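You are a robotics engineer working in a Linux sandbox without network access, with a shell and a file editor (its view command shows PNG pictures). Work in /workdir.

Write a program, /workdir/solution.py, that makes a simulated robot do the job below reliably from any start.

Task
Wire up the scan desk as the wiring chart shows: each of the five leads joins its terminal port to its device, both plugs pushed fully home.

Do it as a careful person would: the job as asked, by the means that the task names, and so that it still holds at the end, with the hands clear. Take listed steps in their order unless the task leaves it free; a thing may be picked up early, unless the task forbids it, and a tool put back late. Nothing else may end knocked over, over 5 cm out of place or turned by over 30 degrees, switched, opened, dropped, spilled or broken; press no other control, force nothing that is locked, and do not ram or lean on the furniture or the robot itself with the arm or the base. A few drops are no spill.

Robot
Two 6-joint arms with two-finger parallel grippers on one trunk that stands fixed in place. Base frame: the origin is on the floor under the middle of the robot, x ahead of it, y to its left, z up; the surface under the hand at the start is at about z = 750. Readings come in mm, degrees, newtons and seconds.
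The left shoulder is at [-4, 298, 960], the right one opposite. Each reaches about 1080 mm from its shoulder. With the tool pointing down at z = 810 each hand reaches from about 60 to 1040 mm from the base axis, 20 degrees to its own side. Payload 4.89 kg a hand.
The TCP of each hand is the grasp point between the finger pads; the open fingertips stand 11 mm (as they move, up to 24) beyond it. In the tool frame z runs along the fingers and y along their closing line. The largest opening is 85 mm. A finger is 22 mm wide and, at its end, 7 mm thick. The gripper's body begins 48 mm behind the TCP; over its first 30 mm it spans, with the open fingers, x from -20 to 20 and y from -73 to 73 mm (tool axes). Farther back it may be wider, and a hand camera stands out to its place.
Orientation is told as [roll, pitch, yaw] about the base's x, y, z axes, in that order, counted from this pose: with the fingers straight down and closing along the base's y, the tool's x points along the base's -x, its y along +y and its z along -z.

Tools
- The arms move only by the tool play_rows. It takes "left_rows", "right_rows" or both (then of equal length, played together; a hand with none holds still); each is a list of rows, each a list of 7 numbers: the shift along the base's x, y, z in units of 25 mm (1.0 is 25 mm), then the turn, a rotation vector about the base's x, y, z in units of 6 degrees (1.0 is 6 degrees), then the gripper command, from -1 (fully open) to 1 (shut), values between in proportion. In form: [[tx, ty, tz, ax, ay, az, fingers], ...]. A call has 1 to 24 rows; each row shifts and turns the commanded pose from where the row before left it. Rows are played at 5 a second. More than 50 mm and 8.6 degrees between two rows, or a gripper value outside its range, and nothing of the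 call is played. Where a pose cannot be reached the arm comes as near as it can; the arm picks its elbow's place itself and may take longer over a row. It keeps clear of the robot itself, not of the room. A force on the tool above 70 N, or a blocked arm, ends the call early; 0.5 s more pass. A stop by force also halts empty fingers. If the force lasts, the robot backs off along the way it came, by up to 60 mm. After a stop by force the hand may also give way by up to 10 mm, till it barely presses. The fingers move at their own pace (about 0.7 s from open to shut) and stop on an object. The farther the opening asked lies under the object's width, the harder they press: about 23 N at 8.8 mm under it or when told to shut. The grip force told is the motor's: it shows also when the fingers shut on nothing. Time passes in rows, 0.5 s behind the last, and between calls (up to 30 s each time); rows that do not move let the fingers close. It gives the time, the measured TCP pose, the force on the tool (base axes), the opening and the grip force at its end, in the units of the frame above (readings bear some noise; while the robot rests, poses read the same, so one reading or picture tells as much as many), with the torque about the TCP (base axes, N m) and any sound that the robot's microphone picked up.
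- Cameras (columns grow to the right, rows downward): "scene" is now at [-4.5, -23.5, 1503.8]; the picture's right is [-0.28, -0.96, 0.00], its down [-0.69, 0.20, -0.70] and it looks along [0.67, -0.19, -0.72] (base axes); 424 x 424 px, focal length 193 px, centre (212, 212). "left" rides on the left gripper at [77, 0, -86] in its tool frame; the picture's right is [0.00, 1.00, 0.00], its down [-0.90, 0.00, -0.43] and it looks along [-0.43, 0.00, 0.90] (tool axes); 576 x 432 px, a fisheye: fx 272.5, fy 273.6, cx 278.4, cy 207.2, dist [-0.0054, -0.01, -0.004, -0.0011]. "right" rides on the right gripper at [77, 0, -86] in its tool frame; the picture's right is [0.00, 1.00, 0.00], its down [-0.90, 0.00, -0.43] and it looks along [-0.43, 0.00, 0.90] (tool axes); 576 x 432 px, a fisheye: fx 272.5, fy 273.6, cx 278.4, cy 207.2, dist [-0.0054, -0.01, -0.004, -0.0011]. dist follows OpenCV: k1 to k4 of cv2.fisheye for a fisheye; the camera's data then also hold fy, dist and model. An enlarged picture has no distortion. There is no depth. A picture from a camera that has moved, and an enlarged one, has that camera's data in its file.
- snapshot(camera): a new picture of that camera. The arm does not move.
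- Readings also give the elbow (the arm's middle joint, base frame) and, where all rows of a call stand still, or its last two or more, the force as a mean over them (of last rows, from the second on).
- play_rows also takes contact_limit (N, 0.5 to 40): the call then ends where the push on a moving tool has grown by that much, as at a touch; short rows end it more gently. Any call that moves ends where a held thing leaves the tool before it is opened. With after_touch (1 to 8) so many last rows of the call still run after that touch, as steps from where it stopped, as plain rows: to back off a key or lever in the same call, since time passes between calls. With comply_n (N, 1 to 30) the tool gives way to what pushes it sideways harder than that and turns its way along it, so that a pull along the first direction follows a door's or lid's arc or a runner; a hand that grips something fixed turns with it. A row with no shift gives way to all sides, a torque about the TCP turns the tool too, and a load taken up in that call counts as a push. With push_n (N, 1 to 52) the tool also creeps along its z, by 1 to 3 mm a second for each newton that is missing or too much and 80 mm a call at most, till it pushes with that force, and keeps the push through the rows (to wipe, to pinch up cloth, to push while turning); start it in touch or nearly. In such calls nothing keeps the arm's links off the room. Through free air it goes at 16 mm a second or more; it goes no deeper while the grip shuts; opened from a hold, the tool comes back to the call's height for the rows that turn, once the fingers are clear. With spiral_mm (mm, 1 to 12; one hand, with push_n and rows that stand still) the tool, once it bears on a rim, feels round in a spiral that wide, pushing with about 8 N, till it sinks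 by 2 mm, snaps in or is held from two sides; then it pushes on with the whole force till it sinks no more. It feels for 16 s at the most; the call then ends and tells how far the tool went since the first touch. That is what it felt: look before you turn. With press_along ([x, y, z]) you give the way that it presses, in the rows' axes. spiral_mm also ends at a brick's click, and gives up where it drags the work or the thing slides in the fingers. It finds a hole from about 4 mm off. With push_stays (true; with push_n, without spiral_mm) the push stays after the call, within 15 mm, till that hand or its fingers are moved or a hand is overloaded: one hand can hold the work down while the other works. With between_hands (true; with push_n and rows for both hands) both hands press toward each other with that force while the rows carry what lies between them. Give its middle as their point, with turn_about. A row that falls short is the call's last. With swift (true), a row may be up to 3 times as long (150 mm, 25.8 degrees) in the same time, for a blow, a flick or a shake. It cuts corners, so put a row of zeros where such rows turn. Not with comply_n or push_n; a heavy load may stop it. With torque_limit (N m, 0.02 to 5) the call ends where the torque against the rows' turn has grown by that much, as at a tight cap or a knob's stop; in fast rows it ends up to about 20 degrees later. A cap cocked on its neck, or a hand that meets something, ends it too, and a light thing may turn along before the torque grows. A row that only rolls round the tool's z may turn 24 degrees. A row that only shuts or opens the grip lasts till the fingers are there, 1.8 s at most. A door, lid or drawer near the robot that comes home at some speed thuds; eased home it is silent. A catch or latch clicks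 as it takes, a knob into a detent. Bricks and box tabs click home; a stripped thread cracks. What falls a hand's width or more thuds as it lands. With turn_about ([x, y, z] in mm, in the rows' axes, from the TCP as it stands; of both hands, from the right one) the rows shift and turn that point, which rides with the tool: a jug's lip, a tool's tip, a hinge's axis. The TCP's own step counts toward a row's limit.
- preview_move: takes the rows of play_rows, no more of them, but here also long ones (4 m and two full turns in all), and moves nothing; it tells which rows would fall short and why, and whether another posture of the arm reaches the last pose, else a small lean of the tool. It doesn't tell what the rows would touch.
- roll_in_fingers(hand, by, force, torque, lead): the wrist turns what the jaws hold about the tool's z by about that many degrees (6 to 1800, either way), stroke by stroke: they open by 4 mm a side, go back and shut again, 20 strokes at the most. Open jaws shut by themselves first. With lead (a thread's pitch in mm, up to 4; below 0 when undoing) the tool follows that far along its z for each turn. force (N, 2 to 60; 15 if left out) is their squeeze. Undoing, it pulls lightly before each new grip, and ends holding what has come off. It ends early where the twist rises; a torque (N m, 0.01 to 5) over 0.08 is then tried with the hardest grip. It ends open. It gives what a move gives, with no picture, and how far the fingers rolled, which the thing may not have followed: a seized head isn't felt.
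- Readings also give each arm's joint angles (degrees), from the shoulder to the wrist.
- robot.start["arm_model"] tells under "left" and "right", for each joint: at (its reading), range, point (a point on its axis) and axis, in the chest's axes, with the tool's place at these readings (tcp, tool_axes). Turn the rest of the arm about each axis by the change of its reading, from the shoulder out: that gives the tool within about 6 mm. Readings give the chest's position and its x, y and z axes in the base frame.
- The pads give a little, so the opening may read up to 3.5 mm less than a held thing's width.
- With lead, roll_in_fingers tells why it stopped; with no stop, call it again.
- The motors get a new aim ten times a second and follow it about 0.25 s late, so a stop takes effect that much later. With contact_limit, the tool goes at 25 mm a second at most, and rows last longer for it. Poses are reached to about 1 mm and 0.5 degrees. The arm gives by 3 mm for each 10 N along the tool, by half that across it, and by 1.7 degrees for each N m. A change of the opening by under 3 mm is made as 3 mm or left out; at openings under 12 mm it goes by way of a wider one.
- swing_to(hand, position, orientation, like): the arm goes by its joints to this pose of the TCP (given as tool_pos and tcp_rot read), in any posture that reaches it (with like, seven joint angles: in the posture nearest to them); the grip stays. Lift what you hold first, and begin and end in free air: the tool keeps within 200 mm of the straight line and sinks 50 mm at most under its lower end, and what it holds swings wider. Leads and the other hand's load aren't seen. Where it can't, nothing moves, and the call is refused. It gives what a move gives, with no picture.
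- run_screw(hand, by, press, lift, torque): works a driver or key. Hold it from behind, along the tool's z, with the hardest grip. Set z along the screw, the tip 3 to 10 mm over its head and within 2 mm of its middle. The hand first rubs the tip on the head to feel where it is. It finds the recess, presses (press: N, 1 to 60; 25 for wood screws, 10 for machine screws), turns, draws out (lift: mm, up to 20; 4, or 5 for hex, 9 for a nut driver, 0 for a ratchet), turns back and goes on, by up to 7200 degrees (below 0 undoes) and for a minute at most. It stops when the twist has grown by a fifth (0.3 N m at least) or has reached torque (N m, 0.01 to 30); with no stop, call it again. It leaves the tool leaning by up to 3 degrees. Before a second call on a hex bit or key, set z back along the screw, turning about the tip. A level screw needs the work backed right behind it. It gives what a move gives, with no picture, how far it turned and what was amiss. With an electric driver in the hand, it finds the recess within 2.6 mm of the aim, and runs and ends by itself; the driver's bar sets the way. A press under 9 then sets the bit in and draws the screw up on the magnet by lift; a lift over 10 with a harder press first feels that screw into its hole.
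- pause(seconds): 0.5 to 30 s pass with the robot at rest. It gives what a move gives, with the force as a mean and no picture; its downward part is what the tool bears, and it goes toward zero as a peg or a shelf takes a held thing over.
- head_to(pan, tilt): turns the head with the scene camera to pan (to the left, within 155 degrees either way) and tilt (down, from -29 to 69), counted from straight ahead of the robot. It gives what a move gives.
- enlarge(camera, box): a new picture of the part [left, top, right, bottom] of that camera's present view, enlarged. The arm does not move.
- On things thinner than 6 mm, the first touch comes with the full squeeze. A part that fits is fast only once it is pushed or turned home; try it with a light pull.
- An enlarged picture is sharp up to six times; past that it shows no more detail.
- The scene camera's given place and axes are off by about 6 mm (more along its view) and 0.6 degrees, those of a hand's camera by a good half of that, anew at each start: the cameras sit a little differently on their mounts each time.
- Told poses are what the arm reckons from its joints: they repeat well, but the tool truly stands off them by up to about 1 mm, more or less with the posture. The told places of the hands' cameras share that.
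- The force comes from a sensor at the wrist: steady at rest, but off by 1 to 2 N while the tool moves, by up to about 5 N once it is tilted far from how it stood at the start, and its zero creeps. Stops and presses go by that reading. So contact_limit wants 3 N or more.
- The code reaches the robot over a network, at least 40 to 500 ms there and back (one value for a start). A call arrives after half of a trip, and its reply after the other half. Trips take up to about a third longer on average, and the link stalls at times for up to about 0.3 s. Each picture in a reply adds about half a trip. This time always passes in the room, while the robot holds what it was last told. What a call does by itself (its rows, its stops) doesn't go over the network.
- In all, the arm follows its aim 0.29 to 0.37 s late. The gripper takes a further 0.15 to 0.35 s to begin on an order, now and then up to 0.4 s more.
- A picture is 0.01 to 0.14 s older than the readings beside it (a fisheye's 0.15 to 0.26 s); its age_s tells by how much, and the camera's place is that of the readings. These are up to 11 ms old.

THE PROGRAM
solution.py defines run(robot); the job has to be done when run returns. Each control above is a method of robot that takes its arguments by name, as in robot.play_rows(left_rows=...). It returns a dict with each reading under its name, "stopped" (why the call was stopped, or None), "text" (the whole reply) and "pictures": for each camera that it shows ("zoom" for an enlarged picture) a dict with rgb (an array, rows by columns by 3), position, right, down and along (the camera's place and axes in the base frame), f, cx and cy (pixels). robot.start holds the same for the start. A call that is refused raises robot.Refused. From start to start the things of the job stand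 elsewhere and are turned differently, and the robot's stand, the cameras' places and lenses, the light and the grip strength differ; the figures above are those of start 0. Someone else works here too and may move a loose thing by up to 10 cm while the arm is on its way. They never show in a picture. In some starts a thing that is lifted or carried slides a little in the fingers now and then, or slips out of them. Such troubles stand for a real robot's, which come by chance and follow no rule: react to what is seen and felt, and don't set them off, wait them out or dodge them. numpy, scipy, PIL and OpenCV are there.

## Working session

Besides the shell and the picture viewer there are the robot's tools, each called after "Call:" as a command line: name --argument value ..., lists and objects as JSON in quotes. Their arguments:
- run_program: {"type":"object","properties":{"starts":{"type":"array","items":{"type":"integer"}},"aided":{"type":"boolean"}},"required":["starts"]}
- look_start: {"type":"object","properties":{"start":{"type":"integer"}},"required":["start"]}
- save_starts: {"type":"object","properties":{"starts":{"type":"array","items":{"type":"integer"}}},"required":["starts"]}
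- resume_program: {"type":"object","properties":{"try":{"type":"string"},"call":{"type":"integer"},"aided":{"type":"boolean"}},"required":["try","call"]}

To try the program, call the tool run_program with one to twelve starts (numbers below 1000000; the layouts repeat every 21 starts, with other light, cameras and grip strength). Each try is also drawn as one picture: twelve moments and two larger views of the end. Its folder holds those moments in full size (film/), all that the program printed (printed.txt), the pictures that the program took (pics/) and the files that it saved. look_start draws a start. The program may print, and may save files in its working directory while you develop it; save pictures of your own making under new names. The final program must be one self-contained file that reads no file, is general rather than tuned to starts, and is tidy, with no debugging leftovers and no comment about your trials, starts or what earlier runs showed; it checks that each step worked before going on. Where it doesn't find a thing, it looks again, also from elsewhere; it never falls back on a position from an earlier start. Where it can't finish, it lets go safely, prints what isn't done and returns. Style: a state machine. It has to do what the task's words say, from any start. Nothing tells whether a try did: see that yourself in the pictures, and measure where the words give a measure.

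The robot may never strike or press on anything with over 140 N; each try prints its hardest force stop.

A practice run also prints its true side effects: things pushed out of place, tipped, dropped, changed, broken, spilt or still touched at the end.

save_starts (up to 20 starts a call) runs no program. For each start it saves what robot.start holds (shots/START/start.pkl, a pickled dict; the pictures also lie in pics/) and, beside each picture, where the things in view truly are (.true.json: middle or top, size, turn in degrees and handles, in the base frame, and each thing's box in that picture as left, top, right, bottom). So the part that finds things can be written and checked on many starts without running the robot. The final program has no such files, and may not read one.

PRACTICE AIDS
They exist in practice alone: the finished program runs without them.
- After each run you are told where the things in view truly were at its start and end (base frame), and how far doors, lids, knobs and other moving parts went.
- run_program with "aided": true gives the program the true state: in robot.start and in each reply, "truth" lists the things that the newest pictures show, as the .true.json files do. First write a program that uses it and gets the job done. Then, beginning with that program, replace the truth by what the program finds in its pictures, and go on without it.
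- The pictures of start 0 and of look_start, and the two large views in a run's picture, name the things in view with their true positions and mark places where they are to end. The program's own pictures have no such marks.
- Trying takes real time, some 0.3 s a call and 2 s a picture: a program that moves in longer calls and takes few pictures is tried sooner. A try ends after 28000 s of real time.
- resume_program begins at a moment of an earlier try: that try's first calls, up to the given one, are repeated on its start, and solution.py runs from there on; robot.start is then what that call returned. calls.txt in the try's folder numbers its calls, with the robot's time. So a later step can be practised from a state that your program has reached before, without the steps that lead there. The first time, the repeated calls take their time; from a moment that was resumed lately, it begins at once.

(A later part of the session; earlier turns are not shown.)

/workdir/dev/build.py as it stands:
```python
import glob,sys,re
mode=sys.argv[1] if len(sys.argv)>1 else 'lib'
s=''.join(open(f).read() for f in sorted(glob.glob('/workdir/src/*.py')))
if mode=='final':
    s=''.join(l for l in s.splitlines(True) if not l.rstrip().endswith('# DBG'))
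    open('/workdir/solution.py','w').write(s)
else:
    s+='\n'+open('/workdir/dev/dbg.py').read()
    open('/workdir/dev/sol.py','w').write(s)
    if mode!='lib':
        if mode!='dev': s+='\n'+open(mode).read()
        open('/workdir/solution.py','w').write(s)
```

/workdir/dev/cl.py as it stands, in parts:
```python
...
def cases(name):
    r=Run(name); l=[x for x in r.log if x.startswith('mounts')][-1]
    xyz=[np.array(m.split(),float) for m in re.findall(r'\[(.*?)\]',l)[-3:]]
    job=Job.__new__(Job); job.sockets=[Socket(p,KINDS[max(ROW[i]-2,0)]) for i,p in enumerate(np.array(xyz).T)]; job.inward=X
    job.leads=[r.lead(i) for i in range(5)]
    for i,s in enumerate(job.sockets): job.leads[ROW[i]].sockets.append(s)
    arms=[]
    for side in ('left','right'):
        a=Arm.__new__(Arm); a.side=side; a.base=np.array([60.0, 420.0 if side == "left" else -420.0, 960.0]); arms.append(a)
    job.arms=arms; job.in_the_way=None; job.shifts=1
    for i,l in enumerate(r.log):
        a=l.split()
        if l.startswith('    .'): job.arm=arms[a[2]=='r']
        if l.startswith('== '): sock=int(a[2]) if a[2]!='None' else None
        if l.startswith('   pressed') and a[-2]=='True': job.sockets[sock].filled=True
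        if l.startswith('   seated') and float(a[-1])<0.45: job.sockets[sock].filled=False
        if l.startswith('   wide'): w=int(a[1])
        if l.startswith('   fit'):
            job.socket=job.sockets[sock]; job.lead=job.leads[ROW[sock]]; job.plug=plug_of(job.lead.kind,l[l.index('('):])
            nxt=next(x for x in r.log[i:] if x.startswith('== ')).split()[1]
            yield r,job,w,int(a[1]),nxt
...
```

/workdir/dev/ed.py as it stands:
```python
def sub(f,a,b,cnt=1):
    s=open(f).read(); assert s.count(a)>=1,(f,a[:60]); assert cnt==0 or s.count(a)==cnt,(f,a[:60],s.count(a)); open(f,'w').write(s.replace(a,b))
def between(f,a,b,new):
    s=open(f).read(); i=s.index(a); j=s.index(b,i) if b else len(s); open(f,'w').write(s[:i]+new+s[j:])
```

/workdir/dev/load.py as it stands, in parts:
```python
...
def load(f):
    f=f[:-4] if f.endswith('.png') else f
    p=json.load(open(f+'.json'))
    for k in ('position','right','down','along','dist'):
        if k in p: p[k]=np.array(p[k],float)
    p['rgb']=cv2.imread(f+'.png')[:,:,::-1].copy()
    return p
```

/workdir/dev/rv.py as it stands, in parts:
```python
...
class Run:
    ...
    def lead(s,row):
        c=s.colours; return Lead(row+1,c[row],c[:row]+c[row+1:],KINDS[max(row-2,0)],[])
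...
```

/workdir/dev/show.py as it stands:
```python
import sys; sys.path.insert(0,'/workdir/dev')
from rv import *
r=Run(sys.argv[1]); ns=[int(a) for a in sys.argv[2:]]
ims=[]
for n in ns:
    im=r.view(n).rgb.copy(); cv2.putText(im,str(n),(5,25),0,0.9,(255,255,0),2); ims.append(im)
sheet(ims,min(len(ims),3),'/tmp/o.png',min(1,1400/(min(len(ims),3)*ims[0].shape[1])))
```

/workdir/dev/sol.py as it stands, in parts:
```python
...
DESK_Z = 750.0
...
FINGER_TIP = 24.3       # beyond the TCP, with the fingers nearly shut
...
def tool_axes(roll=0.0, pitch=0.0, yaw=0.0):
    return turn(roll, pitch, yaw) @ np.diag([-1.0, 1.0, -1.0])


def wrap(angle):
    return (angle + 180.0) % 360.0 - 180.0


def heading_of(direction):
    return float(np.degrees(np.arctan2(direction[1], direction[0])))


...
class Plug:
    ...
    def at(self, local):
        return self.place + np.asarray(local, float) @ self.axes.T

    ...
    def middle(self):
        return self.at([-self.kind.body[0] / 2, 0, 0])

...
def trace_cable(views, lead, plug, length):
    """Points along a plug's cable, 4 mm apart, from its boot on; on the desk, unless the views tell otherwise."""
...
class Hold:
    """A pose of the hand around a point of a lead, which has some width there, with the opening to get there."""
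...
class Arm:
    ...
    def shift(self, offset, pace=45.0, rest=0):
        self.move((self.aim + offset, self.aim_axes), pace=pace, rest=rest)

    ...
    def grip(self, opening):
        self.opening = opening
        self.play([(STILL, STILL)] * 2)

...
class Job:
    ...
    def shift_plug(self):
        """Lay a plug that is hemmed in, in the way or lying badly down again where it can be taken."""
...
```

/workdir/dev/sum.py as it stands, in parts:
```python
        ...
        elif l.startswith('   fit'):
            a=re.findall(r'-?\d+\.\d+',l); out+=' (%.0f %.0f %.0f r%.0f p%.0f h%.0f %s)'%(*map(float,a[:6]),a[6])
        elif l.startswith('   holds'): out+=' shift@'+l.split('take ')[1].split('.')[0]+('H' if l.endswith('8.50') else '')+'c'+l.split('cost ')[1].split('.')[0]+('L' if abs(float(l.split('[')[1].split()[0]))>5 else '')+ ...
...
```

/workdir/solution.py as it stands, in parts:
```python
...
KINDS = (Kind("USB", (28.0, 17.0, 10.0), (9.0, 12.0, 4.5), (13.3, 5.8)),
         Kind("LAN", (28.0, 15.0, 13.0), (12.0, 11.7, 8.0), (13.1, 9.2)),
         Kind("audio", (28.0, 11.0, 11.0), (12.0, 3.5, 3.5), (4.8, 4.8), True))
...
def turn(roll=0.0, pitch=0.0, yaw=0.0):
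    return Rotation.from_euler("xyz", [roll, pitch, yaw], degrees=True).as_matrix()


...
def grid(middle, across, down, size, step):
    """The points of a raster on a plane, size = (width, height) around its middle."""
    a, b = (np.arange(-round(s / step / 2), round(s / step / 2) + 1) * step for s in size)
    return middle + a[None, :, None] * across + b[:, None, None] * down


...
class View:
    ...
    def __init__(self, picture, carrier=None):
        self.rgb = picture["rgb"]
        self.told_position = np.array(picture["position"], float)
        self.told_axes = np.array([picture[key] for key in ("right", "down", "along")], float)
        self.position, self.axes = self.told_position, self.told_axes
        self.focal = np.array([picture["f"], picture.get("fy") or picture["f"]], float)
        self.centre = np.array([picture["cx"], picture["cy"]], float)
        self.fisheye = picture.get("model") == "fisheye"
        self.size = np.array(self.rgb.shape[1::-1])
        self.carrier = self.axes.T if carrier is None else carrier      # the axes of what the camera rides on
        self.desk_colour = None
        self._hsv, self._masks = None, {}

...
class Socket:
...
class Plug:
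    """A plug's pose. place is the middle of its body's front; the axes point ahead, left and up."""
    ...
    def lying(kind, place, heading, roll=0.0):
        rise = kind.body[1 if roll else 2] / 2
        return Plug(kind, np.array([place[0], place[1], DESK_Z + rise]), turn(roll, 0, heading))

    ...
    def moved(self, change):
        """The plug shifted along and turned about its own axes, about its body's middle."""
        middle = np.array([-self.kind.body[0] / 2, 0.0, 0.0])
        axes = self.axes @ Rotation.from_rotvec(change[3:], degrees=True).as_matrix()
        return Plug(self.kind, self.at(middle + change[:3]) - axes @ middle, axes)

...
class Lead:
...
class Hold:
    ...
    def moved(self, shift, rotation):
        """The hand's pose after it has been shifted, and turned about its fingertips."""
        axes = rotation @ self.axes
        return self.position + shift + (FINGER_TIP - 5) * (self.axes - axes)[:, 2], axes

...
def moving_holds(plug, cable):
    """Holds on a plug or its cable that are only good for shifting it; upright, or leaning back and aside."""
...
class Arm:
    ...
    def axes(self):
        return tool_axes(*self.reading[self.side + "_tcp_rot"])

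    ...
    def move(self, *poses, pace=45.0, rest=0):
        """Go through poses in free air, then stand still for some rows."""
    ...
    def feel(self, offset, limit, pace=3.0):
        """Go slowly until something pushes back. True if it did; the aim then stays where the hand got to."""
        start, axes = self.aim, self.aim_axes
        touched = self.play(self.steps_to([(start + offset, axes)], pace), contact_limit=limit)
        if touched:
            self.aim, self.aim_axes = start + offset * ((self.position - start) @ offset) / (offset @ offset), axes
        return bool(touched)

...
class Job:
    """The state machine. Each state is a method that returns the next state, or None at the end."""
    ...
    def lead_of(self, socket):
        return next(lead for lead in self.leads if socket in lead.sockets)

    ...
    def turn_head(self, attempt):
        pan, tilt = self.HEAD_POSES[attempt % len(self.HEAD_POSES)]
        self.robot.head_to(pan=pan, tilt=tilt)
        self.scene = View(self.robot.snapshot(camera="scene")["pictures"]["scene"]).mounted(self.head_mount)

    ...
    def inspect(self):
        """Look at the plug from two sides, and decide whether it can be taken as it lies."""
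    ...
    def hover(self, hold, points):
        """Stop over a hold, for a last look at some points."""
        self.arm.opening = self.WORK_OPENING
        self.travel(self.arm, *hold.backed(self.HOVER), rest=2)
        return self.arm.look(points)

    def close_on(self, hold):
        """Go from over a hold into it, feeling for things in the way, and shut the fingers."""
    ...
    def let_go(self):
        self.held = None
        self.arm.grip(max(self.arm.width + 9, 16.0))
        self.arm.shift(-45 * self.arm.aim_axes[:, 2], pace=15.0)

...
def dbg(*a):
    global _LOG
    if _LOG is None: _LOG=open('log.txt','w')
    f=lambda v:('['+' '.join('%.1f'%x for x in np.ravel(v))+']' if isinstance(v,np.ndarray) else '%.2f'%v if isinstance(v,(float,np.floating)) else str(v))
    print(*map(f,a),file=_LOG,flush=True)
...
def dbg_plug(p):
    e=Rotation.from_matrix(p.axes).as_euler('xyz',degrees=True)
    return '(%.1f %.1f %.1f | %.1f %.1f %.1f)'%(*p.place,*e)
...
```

View /tmp/o.png

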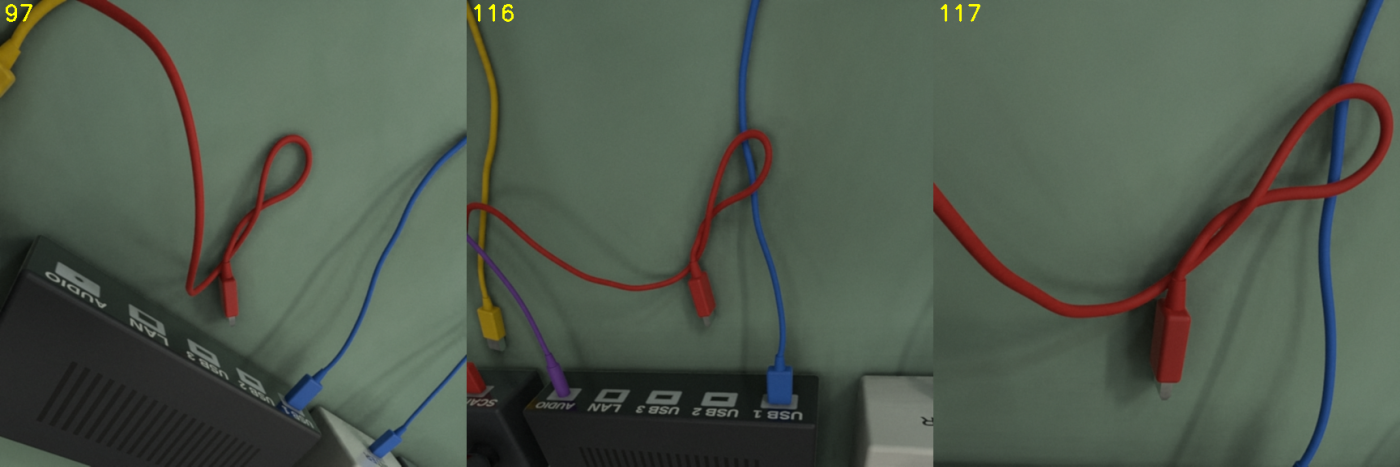

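```bash
cd /workdir && cat > dev/mkresume.py <<'E'
# mkresume.py RUN script -> solution.py that rebuilds the Job of that run and then calls experiment(job)
import sys,re,pickle,subprocess,numpy as np
run,script=sys.argv[1:3]
log=open('/workdir/runs/%s/log.txt'%run).read().split('\n')
m=[l for l in log if l.startswith('mounts')][-1]; g=[[float(x) for x in b.split()] for b in re.findall(r'\[(.*?)\]',m)]
head=[float(x) for x in re.findall(r'-?\d+\.\d+',[l for l in log if l.startswith('head')][-1])]
c=[l for l in log if l.startswith('chart')][-1]; colours=c[c.index('[('):]
v=pickle.load(open('/workdir/runs/%s/views.pkl'%run,'rb'))
dc=lambda f:[list(map(float,x['desk_colour'])) for x in v.values() if x['desk_colour'] is not None and f(x)][-1]
scene=dc(lambda x:x['position'][2]>1400); right=dc(lambda x:x['position'][2]<1400 and x['position'][1]<-300)
try: left=dc(lambda x:x['position'][2]<1400 and x['position'][1]>50)
except IndexError: left=right
s=f'''
def rebuild(robot):
    robot.start=dict(robot.start); robot.start["pictures"]={{k:robot.snapshot(camera=k)["pictures"][k] for k in ("left","right")}}
    job=Job(robot)
    for arm,mount,dc in zip(job.arms,{g[:2]},{[left,right]}): arm.mount=np.array(mount); arm.desk_colour=np.array(dc)
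    job.desk_colour=np.array({scene}); job.head_mount=np.array({head}); job.looks=1
    job.sockets=[Socket(np.array(p),KINDS[k]) for p,k in zip(zip(*{g[3:6]}),(0,0,0,0,0,1,2,0,1,2))]
    colours={colours}
    job.leads=[Lead(r+1,colours[r],colours[:r]+colours[r+1:],job.sockets[a].kind,[job.sockets[a],job.sockets[b]]) for r,(a,b) in enumerate(((1,2),(0,3),(4,7),(5,8),(6,9)))]
    dbg({m!r}); dbg({c!r}); dbg('head',job.head_mount)
    job.turn_head(0)
    return job
def run(robot):
    experiment(rebuild(robot))
'''+open(script).read()
open('/tmp/resume_script.py','w').write(s)
subprocess.run(['python','/workdir/dev/build.py','/tmp/resume_script.py'])
E
cat > dev/e1.py <<'E'
def look(job):
    job.socket.failures=0
    job.inspect(); print('plug',dbg_plug(job.plug))
def experiment(job):
    for i in (1,2,4,5,6,7,9): job.sockets[i].filled=job.sockets[i].home=True
    job.socket=job.sockets[8]; job.lead=job.lead_of(job.socket); arm=job.arm
    job.plug=Plug.lying(job.lead.kind,[689,-558,0],-73); job.lead.loose=[job.plug]
    look(job)
    # 1: over-twist
    for roll,back in ((100,50),(-100,-50)):
        plug=job.plug
        if not plug.on_its_side: break
        hold=[h for h in moving_holds(plug,[]) if not h.floor and h.axes[2,2]<-0.999][4]
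        job.hover(hold,grid(hold.point,X,Y,(50,50),50)); job.close_on(hold)
        h=replace(hold,position=arm.aim)
        yaw=turn(0,0,-30-plug.heading); ax=yaw@plug.axes[:,0]
        R=lambda a:Rotation.from_rotvec(a*ax,degrees=True).as_matrix()@yaw
        sh=np.array([700,-590,0])-plug.middle*[1,1,0]
        arm.move(h.moved(sh+75*Z,R(0)),h.moved(sh+85*Z,R(roll/2)),h.moved(sh+85*Z,R(roll)),h.moved(sh+75*Z,R(back)),h.moved(sh+14*Z,R(back)),pace=16.0)
        arm.feel(-12*Z,4.0); job.let_go()
        job.plug=Plug.lying(plug.kind,plug.place+sh,-30); job.lead.loose=[job.plug]
        look(job)
E
python dev/mkresume.py 020_start33 dev/e1.py && tail -45 solution.py | head -22 | cut -c1-200
```

```text
    e=Rotation.from_matrix(p.axes).as_euler('xyz',degrees=True)
    return '(%.1f %.1f %.1f | %.1f %.1f %.1f)'%(*p.place,*e)
def dbg_truth(arm,lead,plug):
    t=[x for x in arm.robot_last.get('truth',[]) if x['name'].endswith('plug')] if hasattr(arm,'robot_last') else []
    c=(plug.nose+plug.tail)/2
    if t:
        x=min(t,key=lambda x:np.linalg.norm(np.array(x['centre'])-c)); dbg('      truth',x['name'],'err',c-x['centre'],'hd',x['yaw']+90,'tilt',x['tilt'],x.get('foot_top_z'))
DBG_TIME=1400


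def rebuild(robot):
    robot.start=dict(robot.start); robot.start["pictures"]={k:robot.snapshot(camera=k)["pictures"][k] for k in ("left","right")}
    job=Job(robot)
    for arm,mount,dc in zip(job.arms,[[-3.6, -0.1, 0.4, -0.0, -0.2, -0.1], [2.1, 3.9, 0.7, -0.1, -0.2, 0.0]],[[117.0, 139.0, 125.5], [111.0, 125.5, 112.0]]): arm.mount=np.array(mount); arm.desk_colour
    job.desk_colour=np.array([139.0, 159.0, 142.0]); job.head_mount=np.array([-1.6, -2.9, -7.9, 1.1, 0.4, -0.0]); job.looks=1
    job.sockets=[Socket(np.array(p),KINDS[k]) for p,k in zip(zip(*[[914.4, 914.4, 914.5, 914.5, 914.7, 914.7, 914.7, 914.5, 914.6, 914.8], [75.1, -69.9, -190.0, -235.0, -279.9, -324.9, -369.9, -460.0,
    colours=[(-136.07542419433594, 0.7088916897773743), (136.62432861328125, 0.5854543447494507), (0.30274996161460876, 0.748663067817688), (39.46865463256836, 0.8517434597015381), (-83.40606689453125
    job.leads=[Lead(r+1,colours[r],colours[:r]+colours[r+1:],job.sockets[a].kind,[job.sockets[a],job.sockets[b]]) for r,(a,b) in enumerate(((1,2),(0,3),(4,7),(5,8),(6,9)))]
    dbg('mounts [-3.6 -0.1 0.4 -0.0 -0.2 -0.1] [2.1 3.9 0.7 -0.1 -0.2 0.0] errors [0.5 0.6 0.7] x [914.4 914.4 914.5 914.5 914.7 914.7 914.7 914.5 914.6 914.8] y [75.1 -69.9 -190.0 -235.0 -279.9 -324.
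    job.turn_head(0)
    return job
def run(robot):
```

Call:
resume_program --try "020_start33" --call 477 --aided true

```text
start 33: the program ran to its end; ended at 757 s after 44 calls; force stops 0; side effects: none; picture: runs/021_start33/film.png
truly, at the start (base frame, mm): green lead middle [697.0, 90.0, 752.0]; green plug middle [839.0, 87.0, 755.0], turned -104.0 degrees; green plug middle [823.0, 23.0, 755.0], turned -105.0 degrees; blue lead middle [714.0, -82.0, 752.0]; blue plug middle [851.0, -118.0, 755.0], turned -118.0 degrees; blue plug middle [820.0, -177.0, 755.0], turned -118.0 degrees; red lead middle [727.0, -283.0, 753.0]; red plug middle [867.0, -257.0, 755.0], turned -92.0 degrees; red plug middle [865.0, -322.0, 755.0], turned -93.0 degrees; yellow lead middle [733.0, -413.0, 752.0]; yellow plug middle [872.0, -374.0, 756.0], turned -94.0 degrees; yellow plug middle [873.0, -440.0, 756.0], turned -89.0 degrees; purple lead middle [683.0, -630.0, 752.0]; purple plug middle [787.0, -529.0, 755.0], turned -59.0 degrees; purple plug middle [821.0, -586.0, 755.0], turned -59.0 degrees
truly, at the end (base frame, mm): green lead middle [697.0, 90.0, 752.0]; green plug middle [823.0, 23.0, 755.0], turned -105.0 degrees; blue lead middle [763.0, -135.0, 769.0]; blue plug middle [900.0, -70.0, 793.0], turned -90.0 degrees; blue plug middle [900.0, -190.0, 793.0], turned -90.0 degrees; red lead middle [765.0, -375.0, 767.0]; red plug middle [900.0, -280.0, 793.0], turned -90.0 degrees; red plug middle [900.0, -460.0, 793.0], turned -90.0 degrees; yellow lead middle [731.0, -402.0, 763.0]; yellow plug middle [903.0, -325.0, 793.0], turned -90.0 degrees; yellow plug middle [694.0, -602.0, 757.0], turned 81.0 degrees; purple lead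 middle [779.0, -529.0, 770.0]; purple plug middle [903.0, -370.0, 793.0], turned -90.0 degrees; purple plug middle [903.0, -692.0, 793.0], turned -90.0 degrees
plug (689.0 -558.5 757.7 | 90.0 0.2 -72.2)
plug (751.1 -644.8 758.1 | 95.7 19.5 -60.7)
plug (700.9 -611.3 757.6 | 90.0 0.2 -52.1)
```

```bash
cd /workdir && python dev/show.py 021_start33 2 3 6 7 10 11; cut -c1-160 runs/021_start33/log.txt | sed -n 4,70p
```

```text
    . 693.30 r 6 p [702.9 -501.1 978.2] e [0.3 -0.2 0.2] F [-0.1 0.5 0.2] w 50.00 
   4 0.95 (688.3 -560.2 756.5 | 0.0 0.0 -76.0)
   wide 1 ['(688.3 -560.2 756.5 | 0.0 0.0 -76.0)', '(677.5 -510.8 756.5 | 0.0 0.0 100.0)']
    . 695.60 r 6 p [675.1 -569.0 876.1] e [-0.3 -0.2 0.3] F [1.8 0.1 0.0] w 50.00 
   fit 2 (689.0 -558.5 757.7 | 90.0 0.2 -72.2) 0.90
      truth yellow plug err [0.0 0.9 -0.3] hd -75.00 tilt 90 [750.0, 766.0]
   cover [] [0, 0] [True, True]
    . 697.90 r 6 p [644.9 -481.7 985.2] e [-0.6 0.0 -0.2] F [0.8 0.3 -0.1] w 50.00 
   cover [] [0, 0] [True, True]
    . 700.20 r 7 p [685.4 -545.2 834.8] e [0.7 -0.1 -0.5] F [-0.3 -0.2 1.1] w 50.00 
    . 701.80 r 4 p [684.6 -544.8 831.7] e [-0.1 0.3 0.4] F [-0.4 0.2 1.2] w 19.60 
    . 704.70 r 11 p [685.0 -545.1 780.9] e [0.3 0.0 -0.4] F [0.2 0.2 0.3] w 19.60 
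    . 706.20 r 4 p [684.9 -544.9 775.0] e [0.2 0.2 -0.3] F [-0.2 0.1 1.1] w 19.60 
    . 707.80 r 2 p [685.0 -545.0 774.9] e [0.3 0.1 -0.4] F [-0.1 -0.2 0.9] w 13.20 
    . 713.30 r 24 p [691.0 -604.5 839.4] e [-0.7 -0.1 -1.5] F [2.2 -3.5 -1.6] w 12.80 
    . 715.40 r 7 p [692.3 -602.9 781.5] e [-0.3 -0.1 -0.9] F [1.1 -2.8 -0.1] w 12.80 
    . 716.90 r 4 p [692.0 -602.9 775.4] e [-0.3 0.0 5.9] F [1.5 -2.7 0.9] w 12.80 stopped in row 4 (right hand): the force on the tool changed by as much as was
    . 718.40 r 2 p [692.2 -602.7 776.0] e [-0.1 0.2 0.6] F [0.8 -1.5 2.3] w 22.00 
    . 719.90 r 3 p [674.4 -633.3 804.5] e [-0.6 -0.5 0.2] F [1.2 -2.9 -0.7] w 22.00 
    . 723.20 r 13 p [698.0 -545.5 977.7] e [0.5 0.1 -0.3] F [0.9 0.3 -0.2] w 49.60 
   4 0.85 (754.2 -648.5 756.5 | 0.0 0.0 -60.0)
   wide 5 ['(754.2 -648.5 756.5 | 0.0 0.0 -60.0)', '(732.0 -602.7 756.5 | 0.0 0.0 116.0)']
    . 725.50 r 6 p [731.3 -661.3 875.6] e [-0.2 -0.3 -0.2] F [1.3 -0.4 -0.2] w 50.00 
   fit 6 (751.1 -644.8 758.1 | 95.7 19.5 -60.7) 0.84
      truth yellow plug err [-0.9 0.9 2.5] hd 170.00 tilt 80 [748.0, 773.0]
   cover [] [108, 108] [True, True]
    . 727.70 r 6 p [694.6 -579.0 1013.6] e [0.2 0.2 -0.4] F [0.8 -0.1 -0.4] w 49.60 
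   cover [] [110, 110] [True, True]
    . 730.00 r 7 p [744.5 -633.2 838.1] e [-0.1 0.1 -0.0] F [-0.2 0.4 0.4] w 49.60 
    . 731.60 r 4 p [744.9 -633.5 834.3] e [0.3 -0.2 0.2] F [-0.2 -0.1 0.9] w 21.60 
    . 734.50 r 11 p [745.3 -634.0 784.1] e [0.7 -0.7 -0.0] F [-0.3 0.0 0.6] w 22.00 
    . 736.10 r 4 p [745.1 -633.5 778.1] e [0.5 -0.2 -0.0] F [0.6 0.2 1.7] w 22.00 
    . 737.80 r 2 p [745.2 -633.5 778.4] e [0.6 -0.2 0.3] F [1.3 0.2 1.3] w 13.20 
    . 742.50 r 24 p [703.2 -571.2 845.9] e [-0.6 2.3 1.2] F [2.0 0.2 -0.5] w 12.80  right hand out of reach, approached as far as the arm can: row 20 (row 20: j
    . 744.80 r 8 p [705.1 -574.9 787.6] e [0.0 1.9 1.6] F [0.6 1.1 0.1] w 12.80 
    . 746.30 r 4 p [704.9 -574.7 776.1] e [-0.2 0.2 0.5] F [0.4 1.2 2.0] w 12.80 
    . 747.90 r 2 p [705.1 -575.6 778.2] e [0.0 -0.7 2.6] F [1.2 -1.9 7.5] w 20.80 
    . 749.20 r 3 p [716.8 -539.3 800.2] e [-0.5 0.1 -0.2] F [0.1 0.9 -0.2] w 21.60 
    . 752.10 r 11 p [699.0 -543.2 978.2] e [-0.6 0.6 0.2] F [0.6 1.0 -0.5] w 49.60 
   4 0.96 (702.0 -612.5 756.5 | 0.0 0.0 -52.0)
   wide 9 ['(702.0 -612.5 756.5 | 0.0 0.0 -52.0)', '(672.5 -570.9 756.5 | 0.0 0.0 124.0)']
    . 754.40 r 6 p [675.5 -628.1 875.5] e [0.6 -0.1 -0.3] F [1.7 0.0 -0.3] w 50.00 
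   fit 10 (700.9 -611.3 757.6 | 90.0 0.2 -52.1) 0.90
      truth yellow plug err [-1.0 0.9 0.7] hd 171.00 tilt 90 [750.0, 765.0]
   cover [] [0, 0] [True, True]
    . 756.70 r 6 p [630.6 -548.6 985.6] e [-0.6 -0.1 0.2] F [1.2 0.0 -0.2] w 49.60 
   cover [] [0, 0] [True, True]
```

View /tmp/o.png

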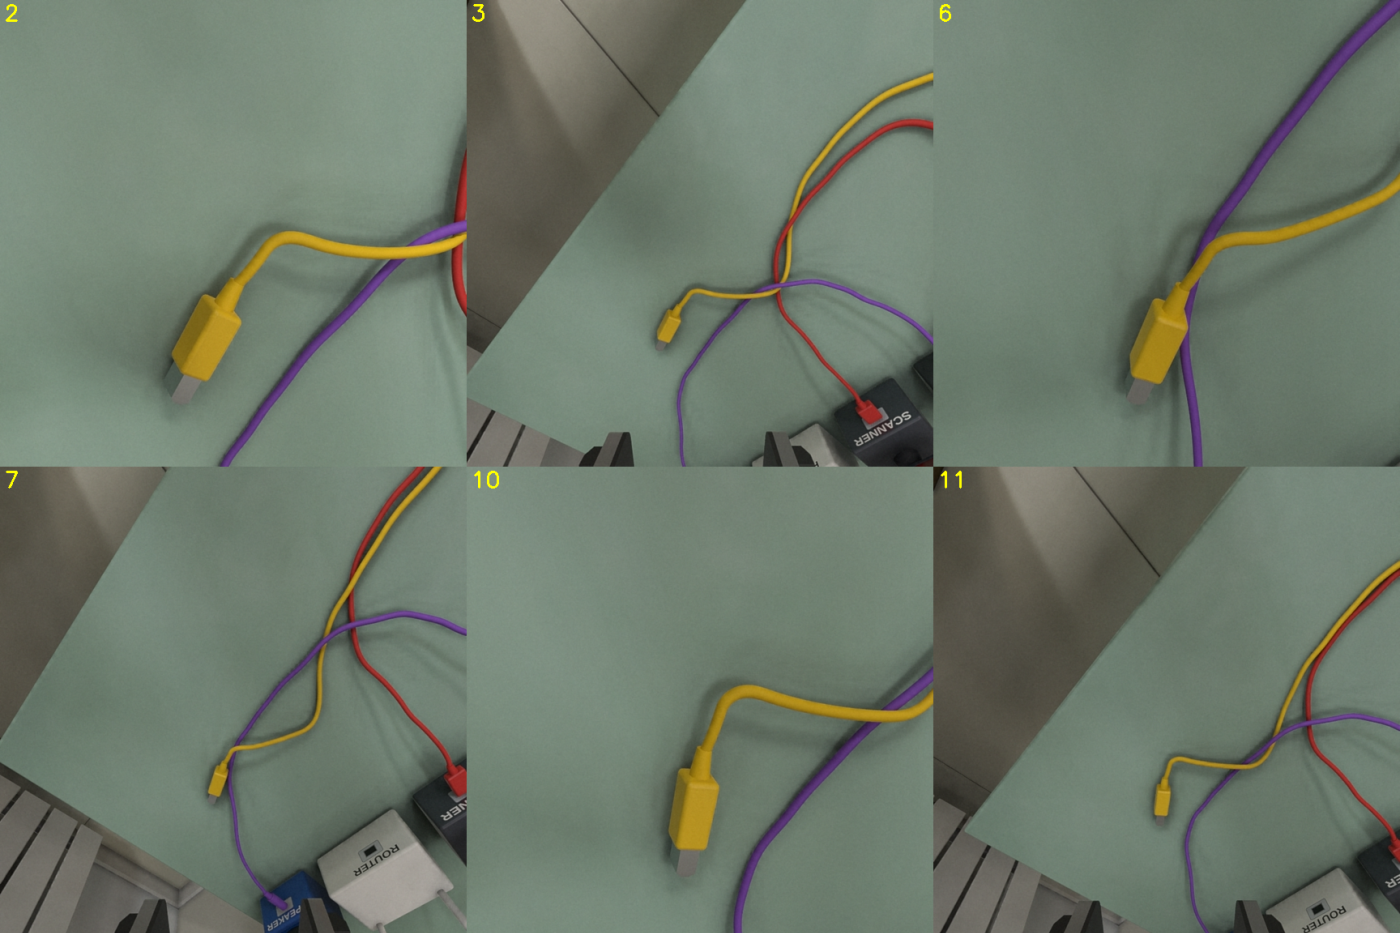

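```bash
cd /workdir && cat > dev/e1.py <<'E'
def look(job):
    job.socket.failures=0
    job.inspect(); print('plug',dbg_plug(job.plug))
def experiment(job):
    for i in (1,2,4,5,6,7,9): job.sockets[i].filled=job.sockets[i].home=True
    job.socket=job.sockets[8]; job.lead=job.lead_of(job.socket); arm=job.arm
    job.sockets[5].filled=True
    job.plug=Plug.lying(job.lead.kind,[689,-558,0],-73); job.lead.loose=[job.plug]
    look(job)
    plug=job.plug
    cable=trace_cable(job.clutter.views,job.lead,plug,100); print(np.round(cable,1))
    path=np.vstack([plug.at(np.array([-50.,-46,-42])[::-1,None]*0+np.array([[-26.,0,0],[-30,0,0],[-34,0,0]])),cable])
    bends=[abs(wrap(heading_of(path[i+3]-path[i])-heading_of(path[i]-path[i-3]))) for i in range(3,len(path)-3)]
    print(np.round(bends)); i=int(np.argmax(bends))+3
    point=(path[i+3]+path[i-3]+2*path[i])/4; axes=tool_axes(0,0,wrap(2*heading_of(path[i-3]-path[i+3]))/2)
    hold=Hold(np.array([*point[:2],DESK_Z+FINGER_TIP+0.5]),axes,point,6,22,on_cable=True)
    job.hover(hold,grid(hold.point,X,Y,(50,50),50)); job.close_on(hold); print('w',arm.width)
    arm.look(grid(hold.point,X,Y,(100,100),50)); job.let_go()
    look(job)
    for k in range(2):
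        if not job.plug.on_its_side: break
        job.shift_plug(); look(job)
E
python dev/mkresume.py 020_start33 dev/e1.py
```

```text
(no output)
```

Call:
resume_program --try "020_start33" --call 477 --aided true

```text
start 33: the program crashed; ended at 704 s after 13 calls; force stops 0; side effects: yellow lead is still touched; picture: runs/022_start33/film.png
truly, at the start (base frame, mm): green lead middle [697.0, 90.0, 752.0]; green plug middle [839.0, 87.0, 755.0], turned -104.0 degrees; green plug middle [823.0, 23.0, 755.0], turned -105.0 degrees; blue lead middle [714.0, -82.0, 752.0]; blue plug middle [851.0, -118.0, 755.0], turned -118.0 degrees; blue plug middle [820.0, -177.0, 755.0], turned -118.0 degrees; red lead middle [727.0, -283.0, 753.0]; red plug middle [867.0, -257.0, 755.0], turned -92.0 degrees; red plug middle [865.0, -322.0, 755.0], turned -93.0 degrees; yellow lead middle [733.0, -413.0, 752.0]; yellow plug middle [872.0, -374.0, 756.0], turned -94.0 degrees; yellow plug middle [873.0, -440.0, 756.0], turned -89.0 degrees; purple lead middle [683.0, -630.0, 752.0]; purple plug middle [787.0, -529.0, 755.0], turned -59.0 degrees; purple plug middle [821.0, -586.0, 755.0], turned -59.0 degrees
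truly, at the end (base frame, mm): green lead middle [697.0, 90.0, 752.0]; green plug middle [823.0, 23.0, 755.0], turned -105.0 degrees; blue lead middle [763.0, -135.0, 769.0]; blue plug middle [900.0, -70.0, 793.0], turned -90.0 degrees; blue plug middle [900.0, -190.0, 793.0], turned -90.0 degrees; red lead middle [765.0, -369.0, 767.0]; red plug middle [900.0, -280.0, 793.0], turned -90.0 degrees; red plug middle [900.0, -460.0, 793.0], turned -90.0 degrees; yellow lead middle [731.0, -360.0, 761.0]; yellow plug middle [903.0, -325.0, 793.0], turned -90.0 degrees; yellow plug middle [687.0, -547.0, 761.0], turned -72.0 degrees; purple lead middle [780.0, -522.0, 770.0]; purple plug middle [903.0, -370.0, 793.0], turned -90.0 degrees; purple plug middle [903.0, -692.0, 793.0], turned -90.0 degrees
plug (689.7 -559.1 756.5 | 0.0 0.0 -72.3)
[[ 678.2 -522.9  756.5]
 [ 677.8 -519.   756.8]
 [ 677.4 -515.   757.2]
 [ 677.  -511.   757.5]
 [ 676.8 -507.3  758.9]
 [ 676.8 -504.   761.2]
 [ 676.8 -501.4  764.3]
 [ 676.9 -499.4  767.7]
 [ 677.  -497.7  771.4]
 [ 676.9 -496.4  775.1]
 [ 676.4 -495.5  779. ]
 [ 675.5 -495.   782.8]
 [ 674.5 -494.8  786.7]
 [ 673.4 -494.6  790.6]
 [ 672.8 -494.4  794.5]
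 [ 672.1 -494.3  798.4]
 [ 671.4 -493.5  802.3]
 [ 671.  -492.6  806.2]
 [ 670.5 -491.6  810. ]
 [ 670.3 -490.3  813.8]
 [ 670.  -489.   817.6]
 [ 669.7 -487.6  821.3]
 [ 669.4 -486.   824.9]
 [ 669.  -484.3  828.6]
 [ 668.7 -482.6  832.2]]
[12.  9.  7.  5.  6.  5.  3.  9. 32. 60. 65. 48. 19. 10. 34. 46. 44. 29.
 19.  7.  3.  0.]
Traceback (most recent call last):
  File "solution.py", line 1677, in run
    experiment(rebuild(robot))
    ~~~~~~~~~~^^^^^^^^^^^^^^^^
  File "solution.py", line 1694, in experiment
    job.hover(hold,grid(hold.point,X,Y,(50,50),50)); job.close_on(hold); print('w',arm.width)
                                                     ~~~~~~~~~~~~^^^^^^
  File "solution.py", line 1344, in close_on
    raise Trouble("the fingers met something on their way down")
<run_path>.Trouble: the fingers met something on their way down
```

```bash
cd /workdir && python - <<'E'
import sys; sys.path.insert(0,'dev')
from ed import *
sub('dev/e1.py','trace_cable(job.clutter.views,job.lead,plug,100); print(np.round(cable,1))','trace_cable(job.clutter.views[-1:],job.lead,plug,64); print(np.round(cable,1).tolist())')
sub('dev/e1.py','''    job.socket.failures=0
''','''    job.socket.failures=1
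''')
E
python dev/mkresume.py 020_start33 dev/e1.py
```

```text
(no output)
```

Call:
resume_program --try "020_start33" --call 477 --aided true

```text
start 33: the program ran to its end; ended at 722 s after 24 calls; force stops 0; side effects: none; picture: runs/023_start33/film.png
truly, at the start (base frame, mm): green lead middle [697.0, 90.0, 752.0]; green plug middle [839.0, 87.0, 755.0], turned -104.0 degrees; green plug middle [823.0, 23.0, 755.0], turned -105.0 degrees; blue lead middle [714.0, -82.0, 752.0]; blue plug middle [851.0, -118.0, 755.0], turned -118.0 degrees; blue plug middle [820.0, -177.0, 755.0], turned -118.0 degrees; red lead middle [727.0, -283.0, 753.0]; red plug middle [867.0, -257.0, 755.0], turned -92.0 degrees; red plug middle [865.0, -322.0, 755.0], turned -93.0 degrees; yellow lead middle [733.0, -413.0, 752.0]; yellow plug middle [872.0, -374.0, 756.0], turned -94.0 degrees; yellow plug middle [873.0, -440.0, 756.0], turned -89.0 degrees; purple lead middle [683.0, -630.0, 752.0]; purple plug middle [787.0, -529.0, 755.0], turned -59.0 degrees; purple plug middle [821.0, -586.0, 755.0], turned -59.0 degrees
truly, at the end (base frame, mm): green lead middle [697.0, 90.0, 752.0]; green plug middle [823.0, 23.0, 755.0], turned -105.0 degrees; blue lead middle [763.0, -135.0, 769.0]; blue plug middle [900.0, -70.0, 793.0], turned -90.0 degrees; blue plug middle [900.0, -190.0, 793.0], turned -90.0 degrees; red lead middle [765.0, -369.0, 767.0]; red plug middle [900.0, -280.0, 793.0], turned -90.0 degrees; red plug middle [900.0, -460.0, 793.0], turned -90.0 degrees; yellow lead middle [734.0, -361.0, 762.0]; yellow plug middle [903.0, -325.0, 793.0], turned -90.0 degrees; yellow plug middle [681.0, -555.0, 761.0], turned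 154.0 degrees; purple lead middle [780.0, -524.0, 769.0]; purple plug middle [903.0, -370.0, 793.0], turned -90.0 degrees; purple plug middle [903.0, -692.0, 793.0], turned -90.0 degrees
plug (688.6 -558.3 757.9 | 90.0 -0.6 -72.7)
[[677.3, -522.1, 757.5], [676.6, -518.2, 756.7], [676.2, -514.5, 755.3], [676.3, -511.0, 753.3], [676.9, -508.1, 752.0], [678.6, -505.2, 752.0], [681.5, -502.4, 752.0], [684.5, -500.0, 752.0], [687.8, -497.7, 752.0], [691.0, -495.4, 752.0], [694.2, -493.2, 752.0], [697.3, -490.7, 752.0], [700.4, -488.3, 752.0], [703.3, -485.7, 752.0], [706.3, -483.1, 752.0], [709.2, -480.5, 752.0]]
[12. 17. 26. 37. 41. 36. 23. 11.  3.  1.  4.  4.  4.]
w 2.4
plug (676.8 -566.9 756.6 | 8.4 -2.5 -120.8)
```

```bash
cd /workdir && python dev/show.py 023_start33 2 4 5 6 7 8; cut -c1-160 runs/023_start33/log.txt | sed -n 4,70p
```

```text
    . 692.70 r 3 p [626.6 -577.7 978.2] e [0.2 -0.9 -0.0] F [0.3 -0.7 -0.1] w 50.00 
   4 0.96 (688.3 -558.2 756.5 | 0.0 0.0 -76.0)
   wide 1 ['(688.3 -558.2 756.5 | 0.0 0.0 -76.0)']
    . 695.20 r 7 p [725.3 -516.7 875.6] e [0.4 0.4 -0.1] F [0.3 0.4 0.8] w 50.00 
   fit 2 (688.6 -558.3 757.9 | 90.0 -0.6 -72.7) 0.91
      truth yellow plug err [-0.2 1.1 -0.2] hd -75.00 tilt 90 [750.0, 766.0]
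   cover [] [0, 0] [True, True]
    . 697.50 r 6 p [667.8 -458.8 984.6] e [-0.1 0.4 0.1] F [1.0 0.5 0.0] w 50.00 
   cover [] [0, 0] [True, True]
    . 702.10 r 18 p [677.6 -508.4 834.8] e [-1.1 0.2 0.0] F [0.2 -0.2 0.5] w 50.00 
    . 703.80 r 4 p [678.5 -508.5 830.6] e [-0.2 0.1 -0.2] F [0.3 0.4 0.9] w 21.60 
    . 706.50 r 10 p [678.4 -508.8 780.4] e [-0.3 -0.2 -0.4] F [-0.2 0.6 1.1] w 21.60 
    . 708.30 r 6 p [678.9 -508.8 774.2] e [0.2 -0.2 2.4] F [-0.4 -0.1 1.2] w 21.60 stopped in row 6 (right hand): the force on the tool changed by as much as wa
    . 709.20 r 1 p [678.9 -508.8 774.2] e [0.2 -0.2 -0.6] F [-0.4 0.3 1.1] w 21.60 
    . 710.90 r 2 p [678.8 -508.8 775.1] e [-0.1 0.0 0.9] F [-0.3 -0.4 1.0] w 2.40 
    . 712.60 r 2 p [678.8 -508.8 775.1] e [-0.1 0.0 0.9] F [-0.3 -0.1 0.9] w 16.40 
    . 713.90 r 3 p [678.7 -508.8 819.8] e [-0.3 -0.1 0.6] F [-0.4 -0.1 0.1] w 16.40 
    . 718.00 r 17 p [625.2 -577.0 979.2] e [-0.8 0.2 -0.3] F [1.7 0.1 -0.3] w 50.40 
   4 0.96 (677.3 -567.6 756.5 | 0.0 0.0 -116.0)
   wide 6 ['(677.3 -567.6 756.5 | 0.0 0.0 -116.0)']
    . 721.70 r 13 p [690.9 -488.4 875.9] e [1.1 -0.8 0.2] F [1.9 -0.1 -0.3] w 50.40 
   fit 7 (676.8 -566.9 756.6 | 8.4 -2.5 -120.8) 0.82
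      truth yellow plug err [2.5 -0.7 -5.0] hd 244.00 tilt 76 [747.0, 775.0]
   cover [] [0, 0] [True, True]
   cover [] [0, 0] [True, True]
Traceback (most recent call last):
  File "/workdir/dev/show.py", line 6, in <module>
    im=r.view(n).rgb.copy(); cv2.putText(im,str(n),(5,25),0,0.9,(255,255,0),2); ims.append(im)
       ~~~~~~^^^
  File "/workdir/dev/rv.py", line 14, in view
    v=View.__new__(View); v.__dict__.update(s.v[n]); v._hsv=None; v._masks={}; v.carrier=getattr(v,'carrier',getattr(v,'tool',None)); v.rgb=cv2.imread(s.files[n-1])[:,:,::-1].copy(); return v
                                            ~~~^^^
KeyError: 8
```

View /tmp/o.png

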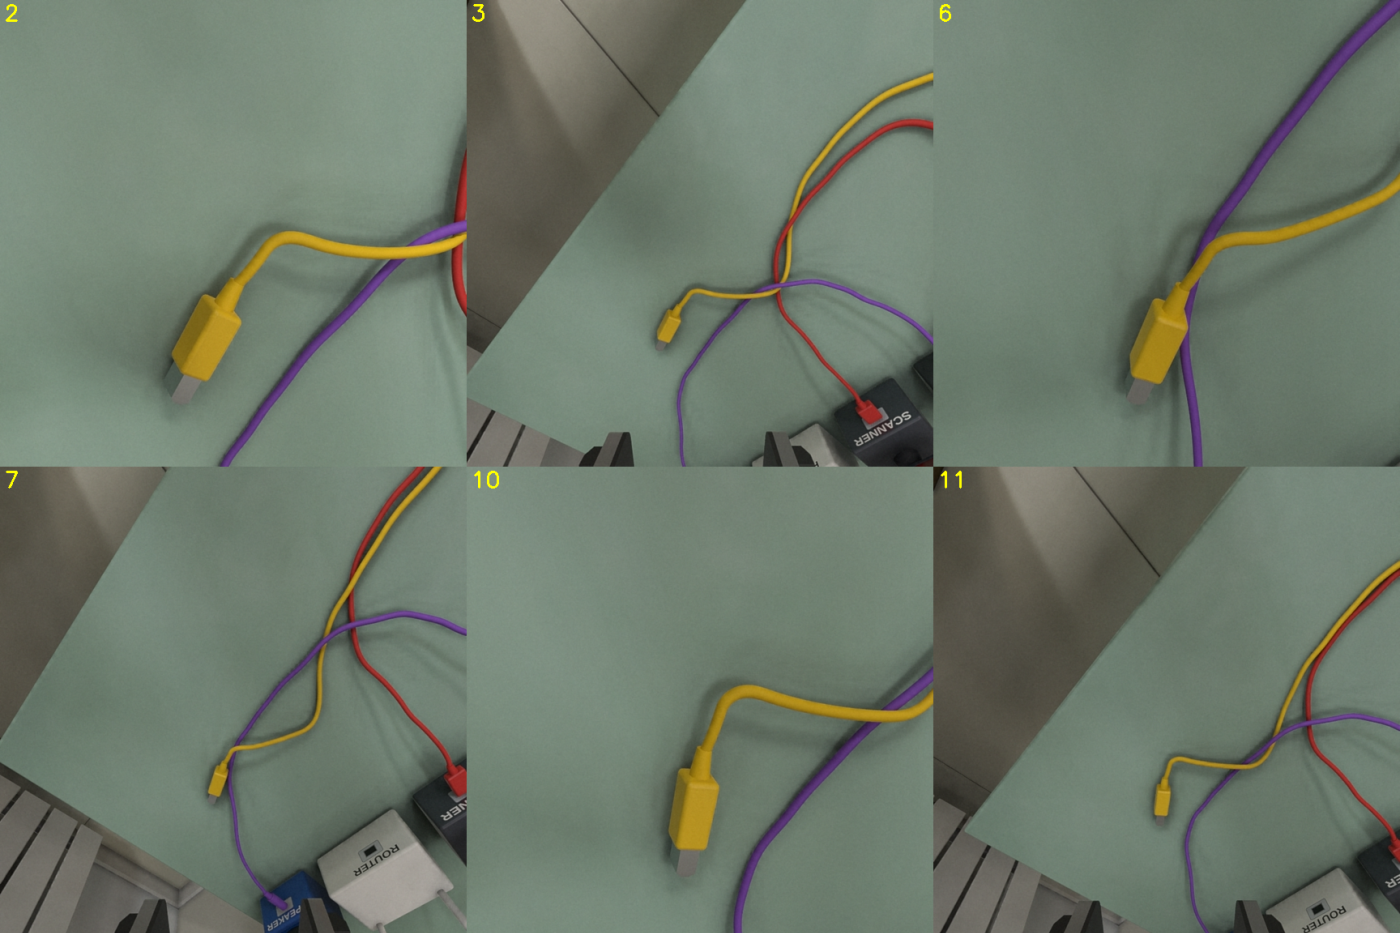

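```bash
cd /workdir && python dev/show.py 023_start33 2 4 5 6 7
```

```text
(no output)
```

View /tmp/o.png

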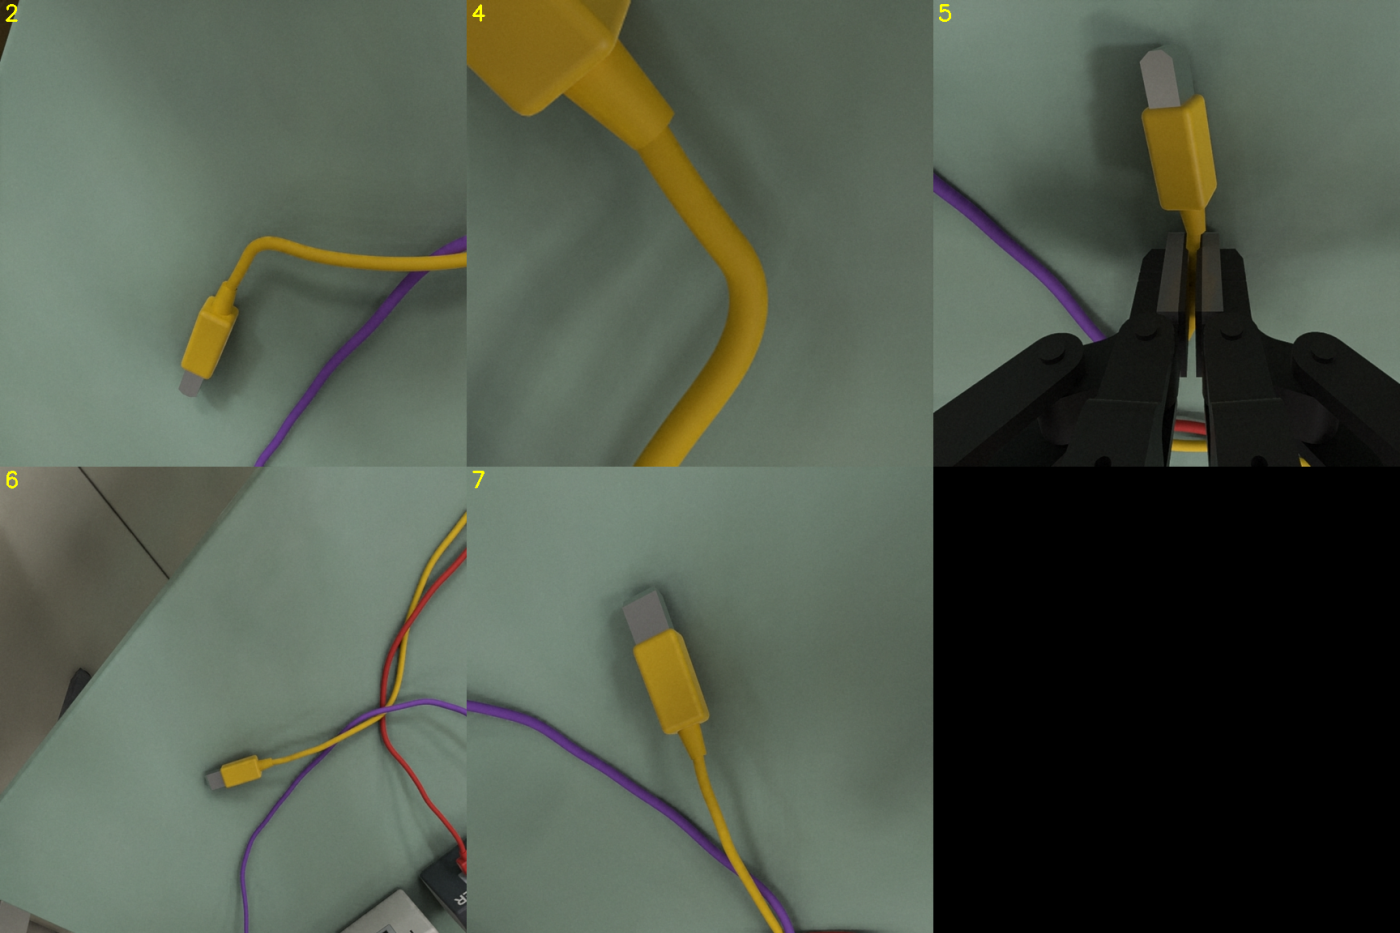

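```bash
cd /workdir && grep -n -E " 8[0-9]\.[0-9] s" runs/020_start22/calls.txt | head; cat > dev/e2.py <<'E'
def look(job):
    job.socket.failures=0
    job.inspect(); print('plug',dbg_plug(job.plug))
def experiment(job):
    arm=job.arm
    for si,place,h,roll in ((8,[860,-512,0],-16,90),(7,[853,-288,0],11,90),(5,[879,-449,0],-16,-90),(4,[817,-224,0],14,-90)):
      try:
        job.socket=job.sockets[si]; job.lead=job.lead_of(job.socket)
        job.plug=Plug.lying(job.lead.kind,place,h); job.lead.loose=[job.plug]
        job.lead.pairs=lambda:[(job.socket,min(job.lead.loose,key=lambda p:np.linalg.norm(p.place-job.plug.place)))]
        look(job); plug=job.plug
        hold=[h for h in moving_holds(plug,[]) if not h.floor and h.axes[2,2]<-0.9 and h.axes[2,2]>-0.99 and abs(h.axes[2,1])<0.01][4]
        job.hover(hold,grid(hold.point,X,Y,(50,50),50)); job.close_on(hold)
        h=replace(hold,position=arm.aim)
        yaw=turn(0,0,-plug.heading); ax=yaw@plug.axes[:,0]
        R=lambda a:Rotation.from_rotvec(a*ax,degrees=True).as_matrix()@yaw
        sh=(760-plug.middle[0])*X
        arm.move(h.moved(50*Z,np.eye(3)),h.moved(sh+75*Z,R(0)),h.moved(sh+75*Z,R(roll)),pace=16.0)
        arm.grip(30); arm.shift(-30*arm.aim_axes[:,2]); arm.shift(100*Z)
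        job.plug=Plug.lying(plug.kind,plug.place+sh,0); job.lead.loose=[job.plug]
        look(job)
        if job.plug.on_its_side:
            plug=job.plug; cable=trace_cable(job.clutter.views,job.lead,plug,200)
            hold=[h for h in moving_holds(plug,cable) if h.on_cable and h.axes[2,2]<-0.99][4]
            job.hover(hold,grid(hold.point,X,Y,(50,50),50)); job.close_on(hold)
            arm.shift(45*Z,pace=5,rest=3); arm.shift(-35*Z,pace=5); arm.feel(-9*Z,4); job.let_go()
            print('lifted'); look(job)
      except Trouble as t: print('!!',t); arm.grip(30); arm.shift(60*Z)
E
python dev/mkresume.py 020_start22 dev/e2.py
```

```text
43:43 81.2 s head_to
44:44 81.6 s snapshot
45:45 86.0 s play_rows
46:46 86.4 s enlarge
47:47 87.0 s enlarge
48:48 87.5 s enlarge
```

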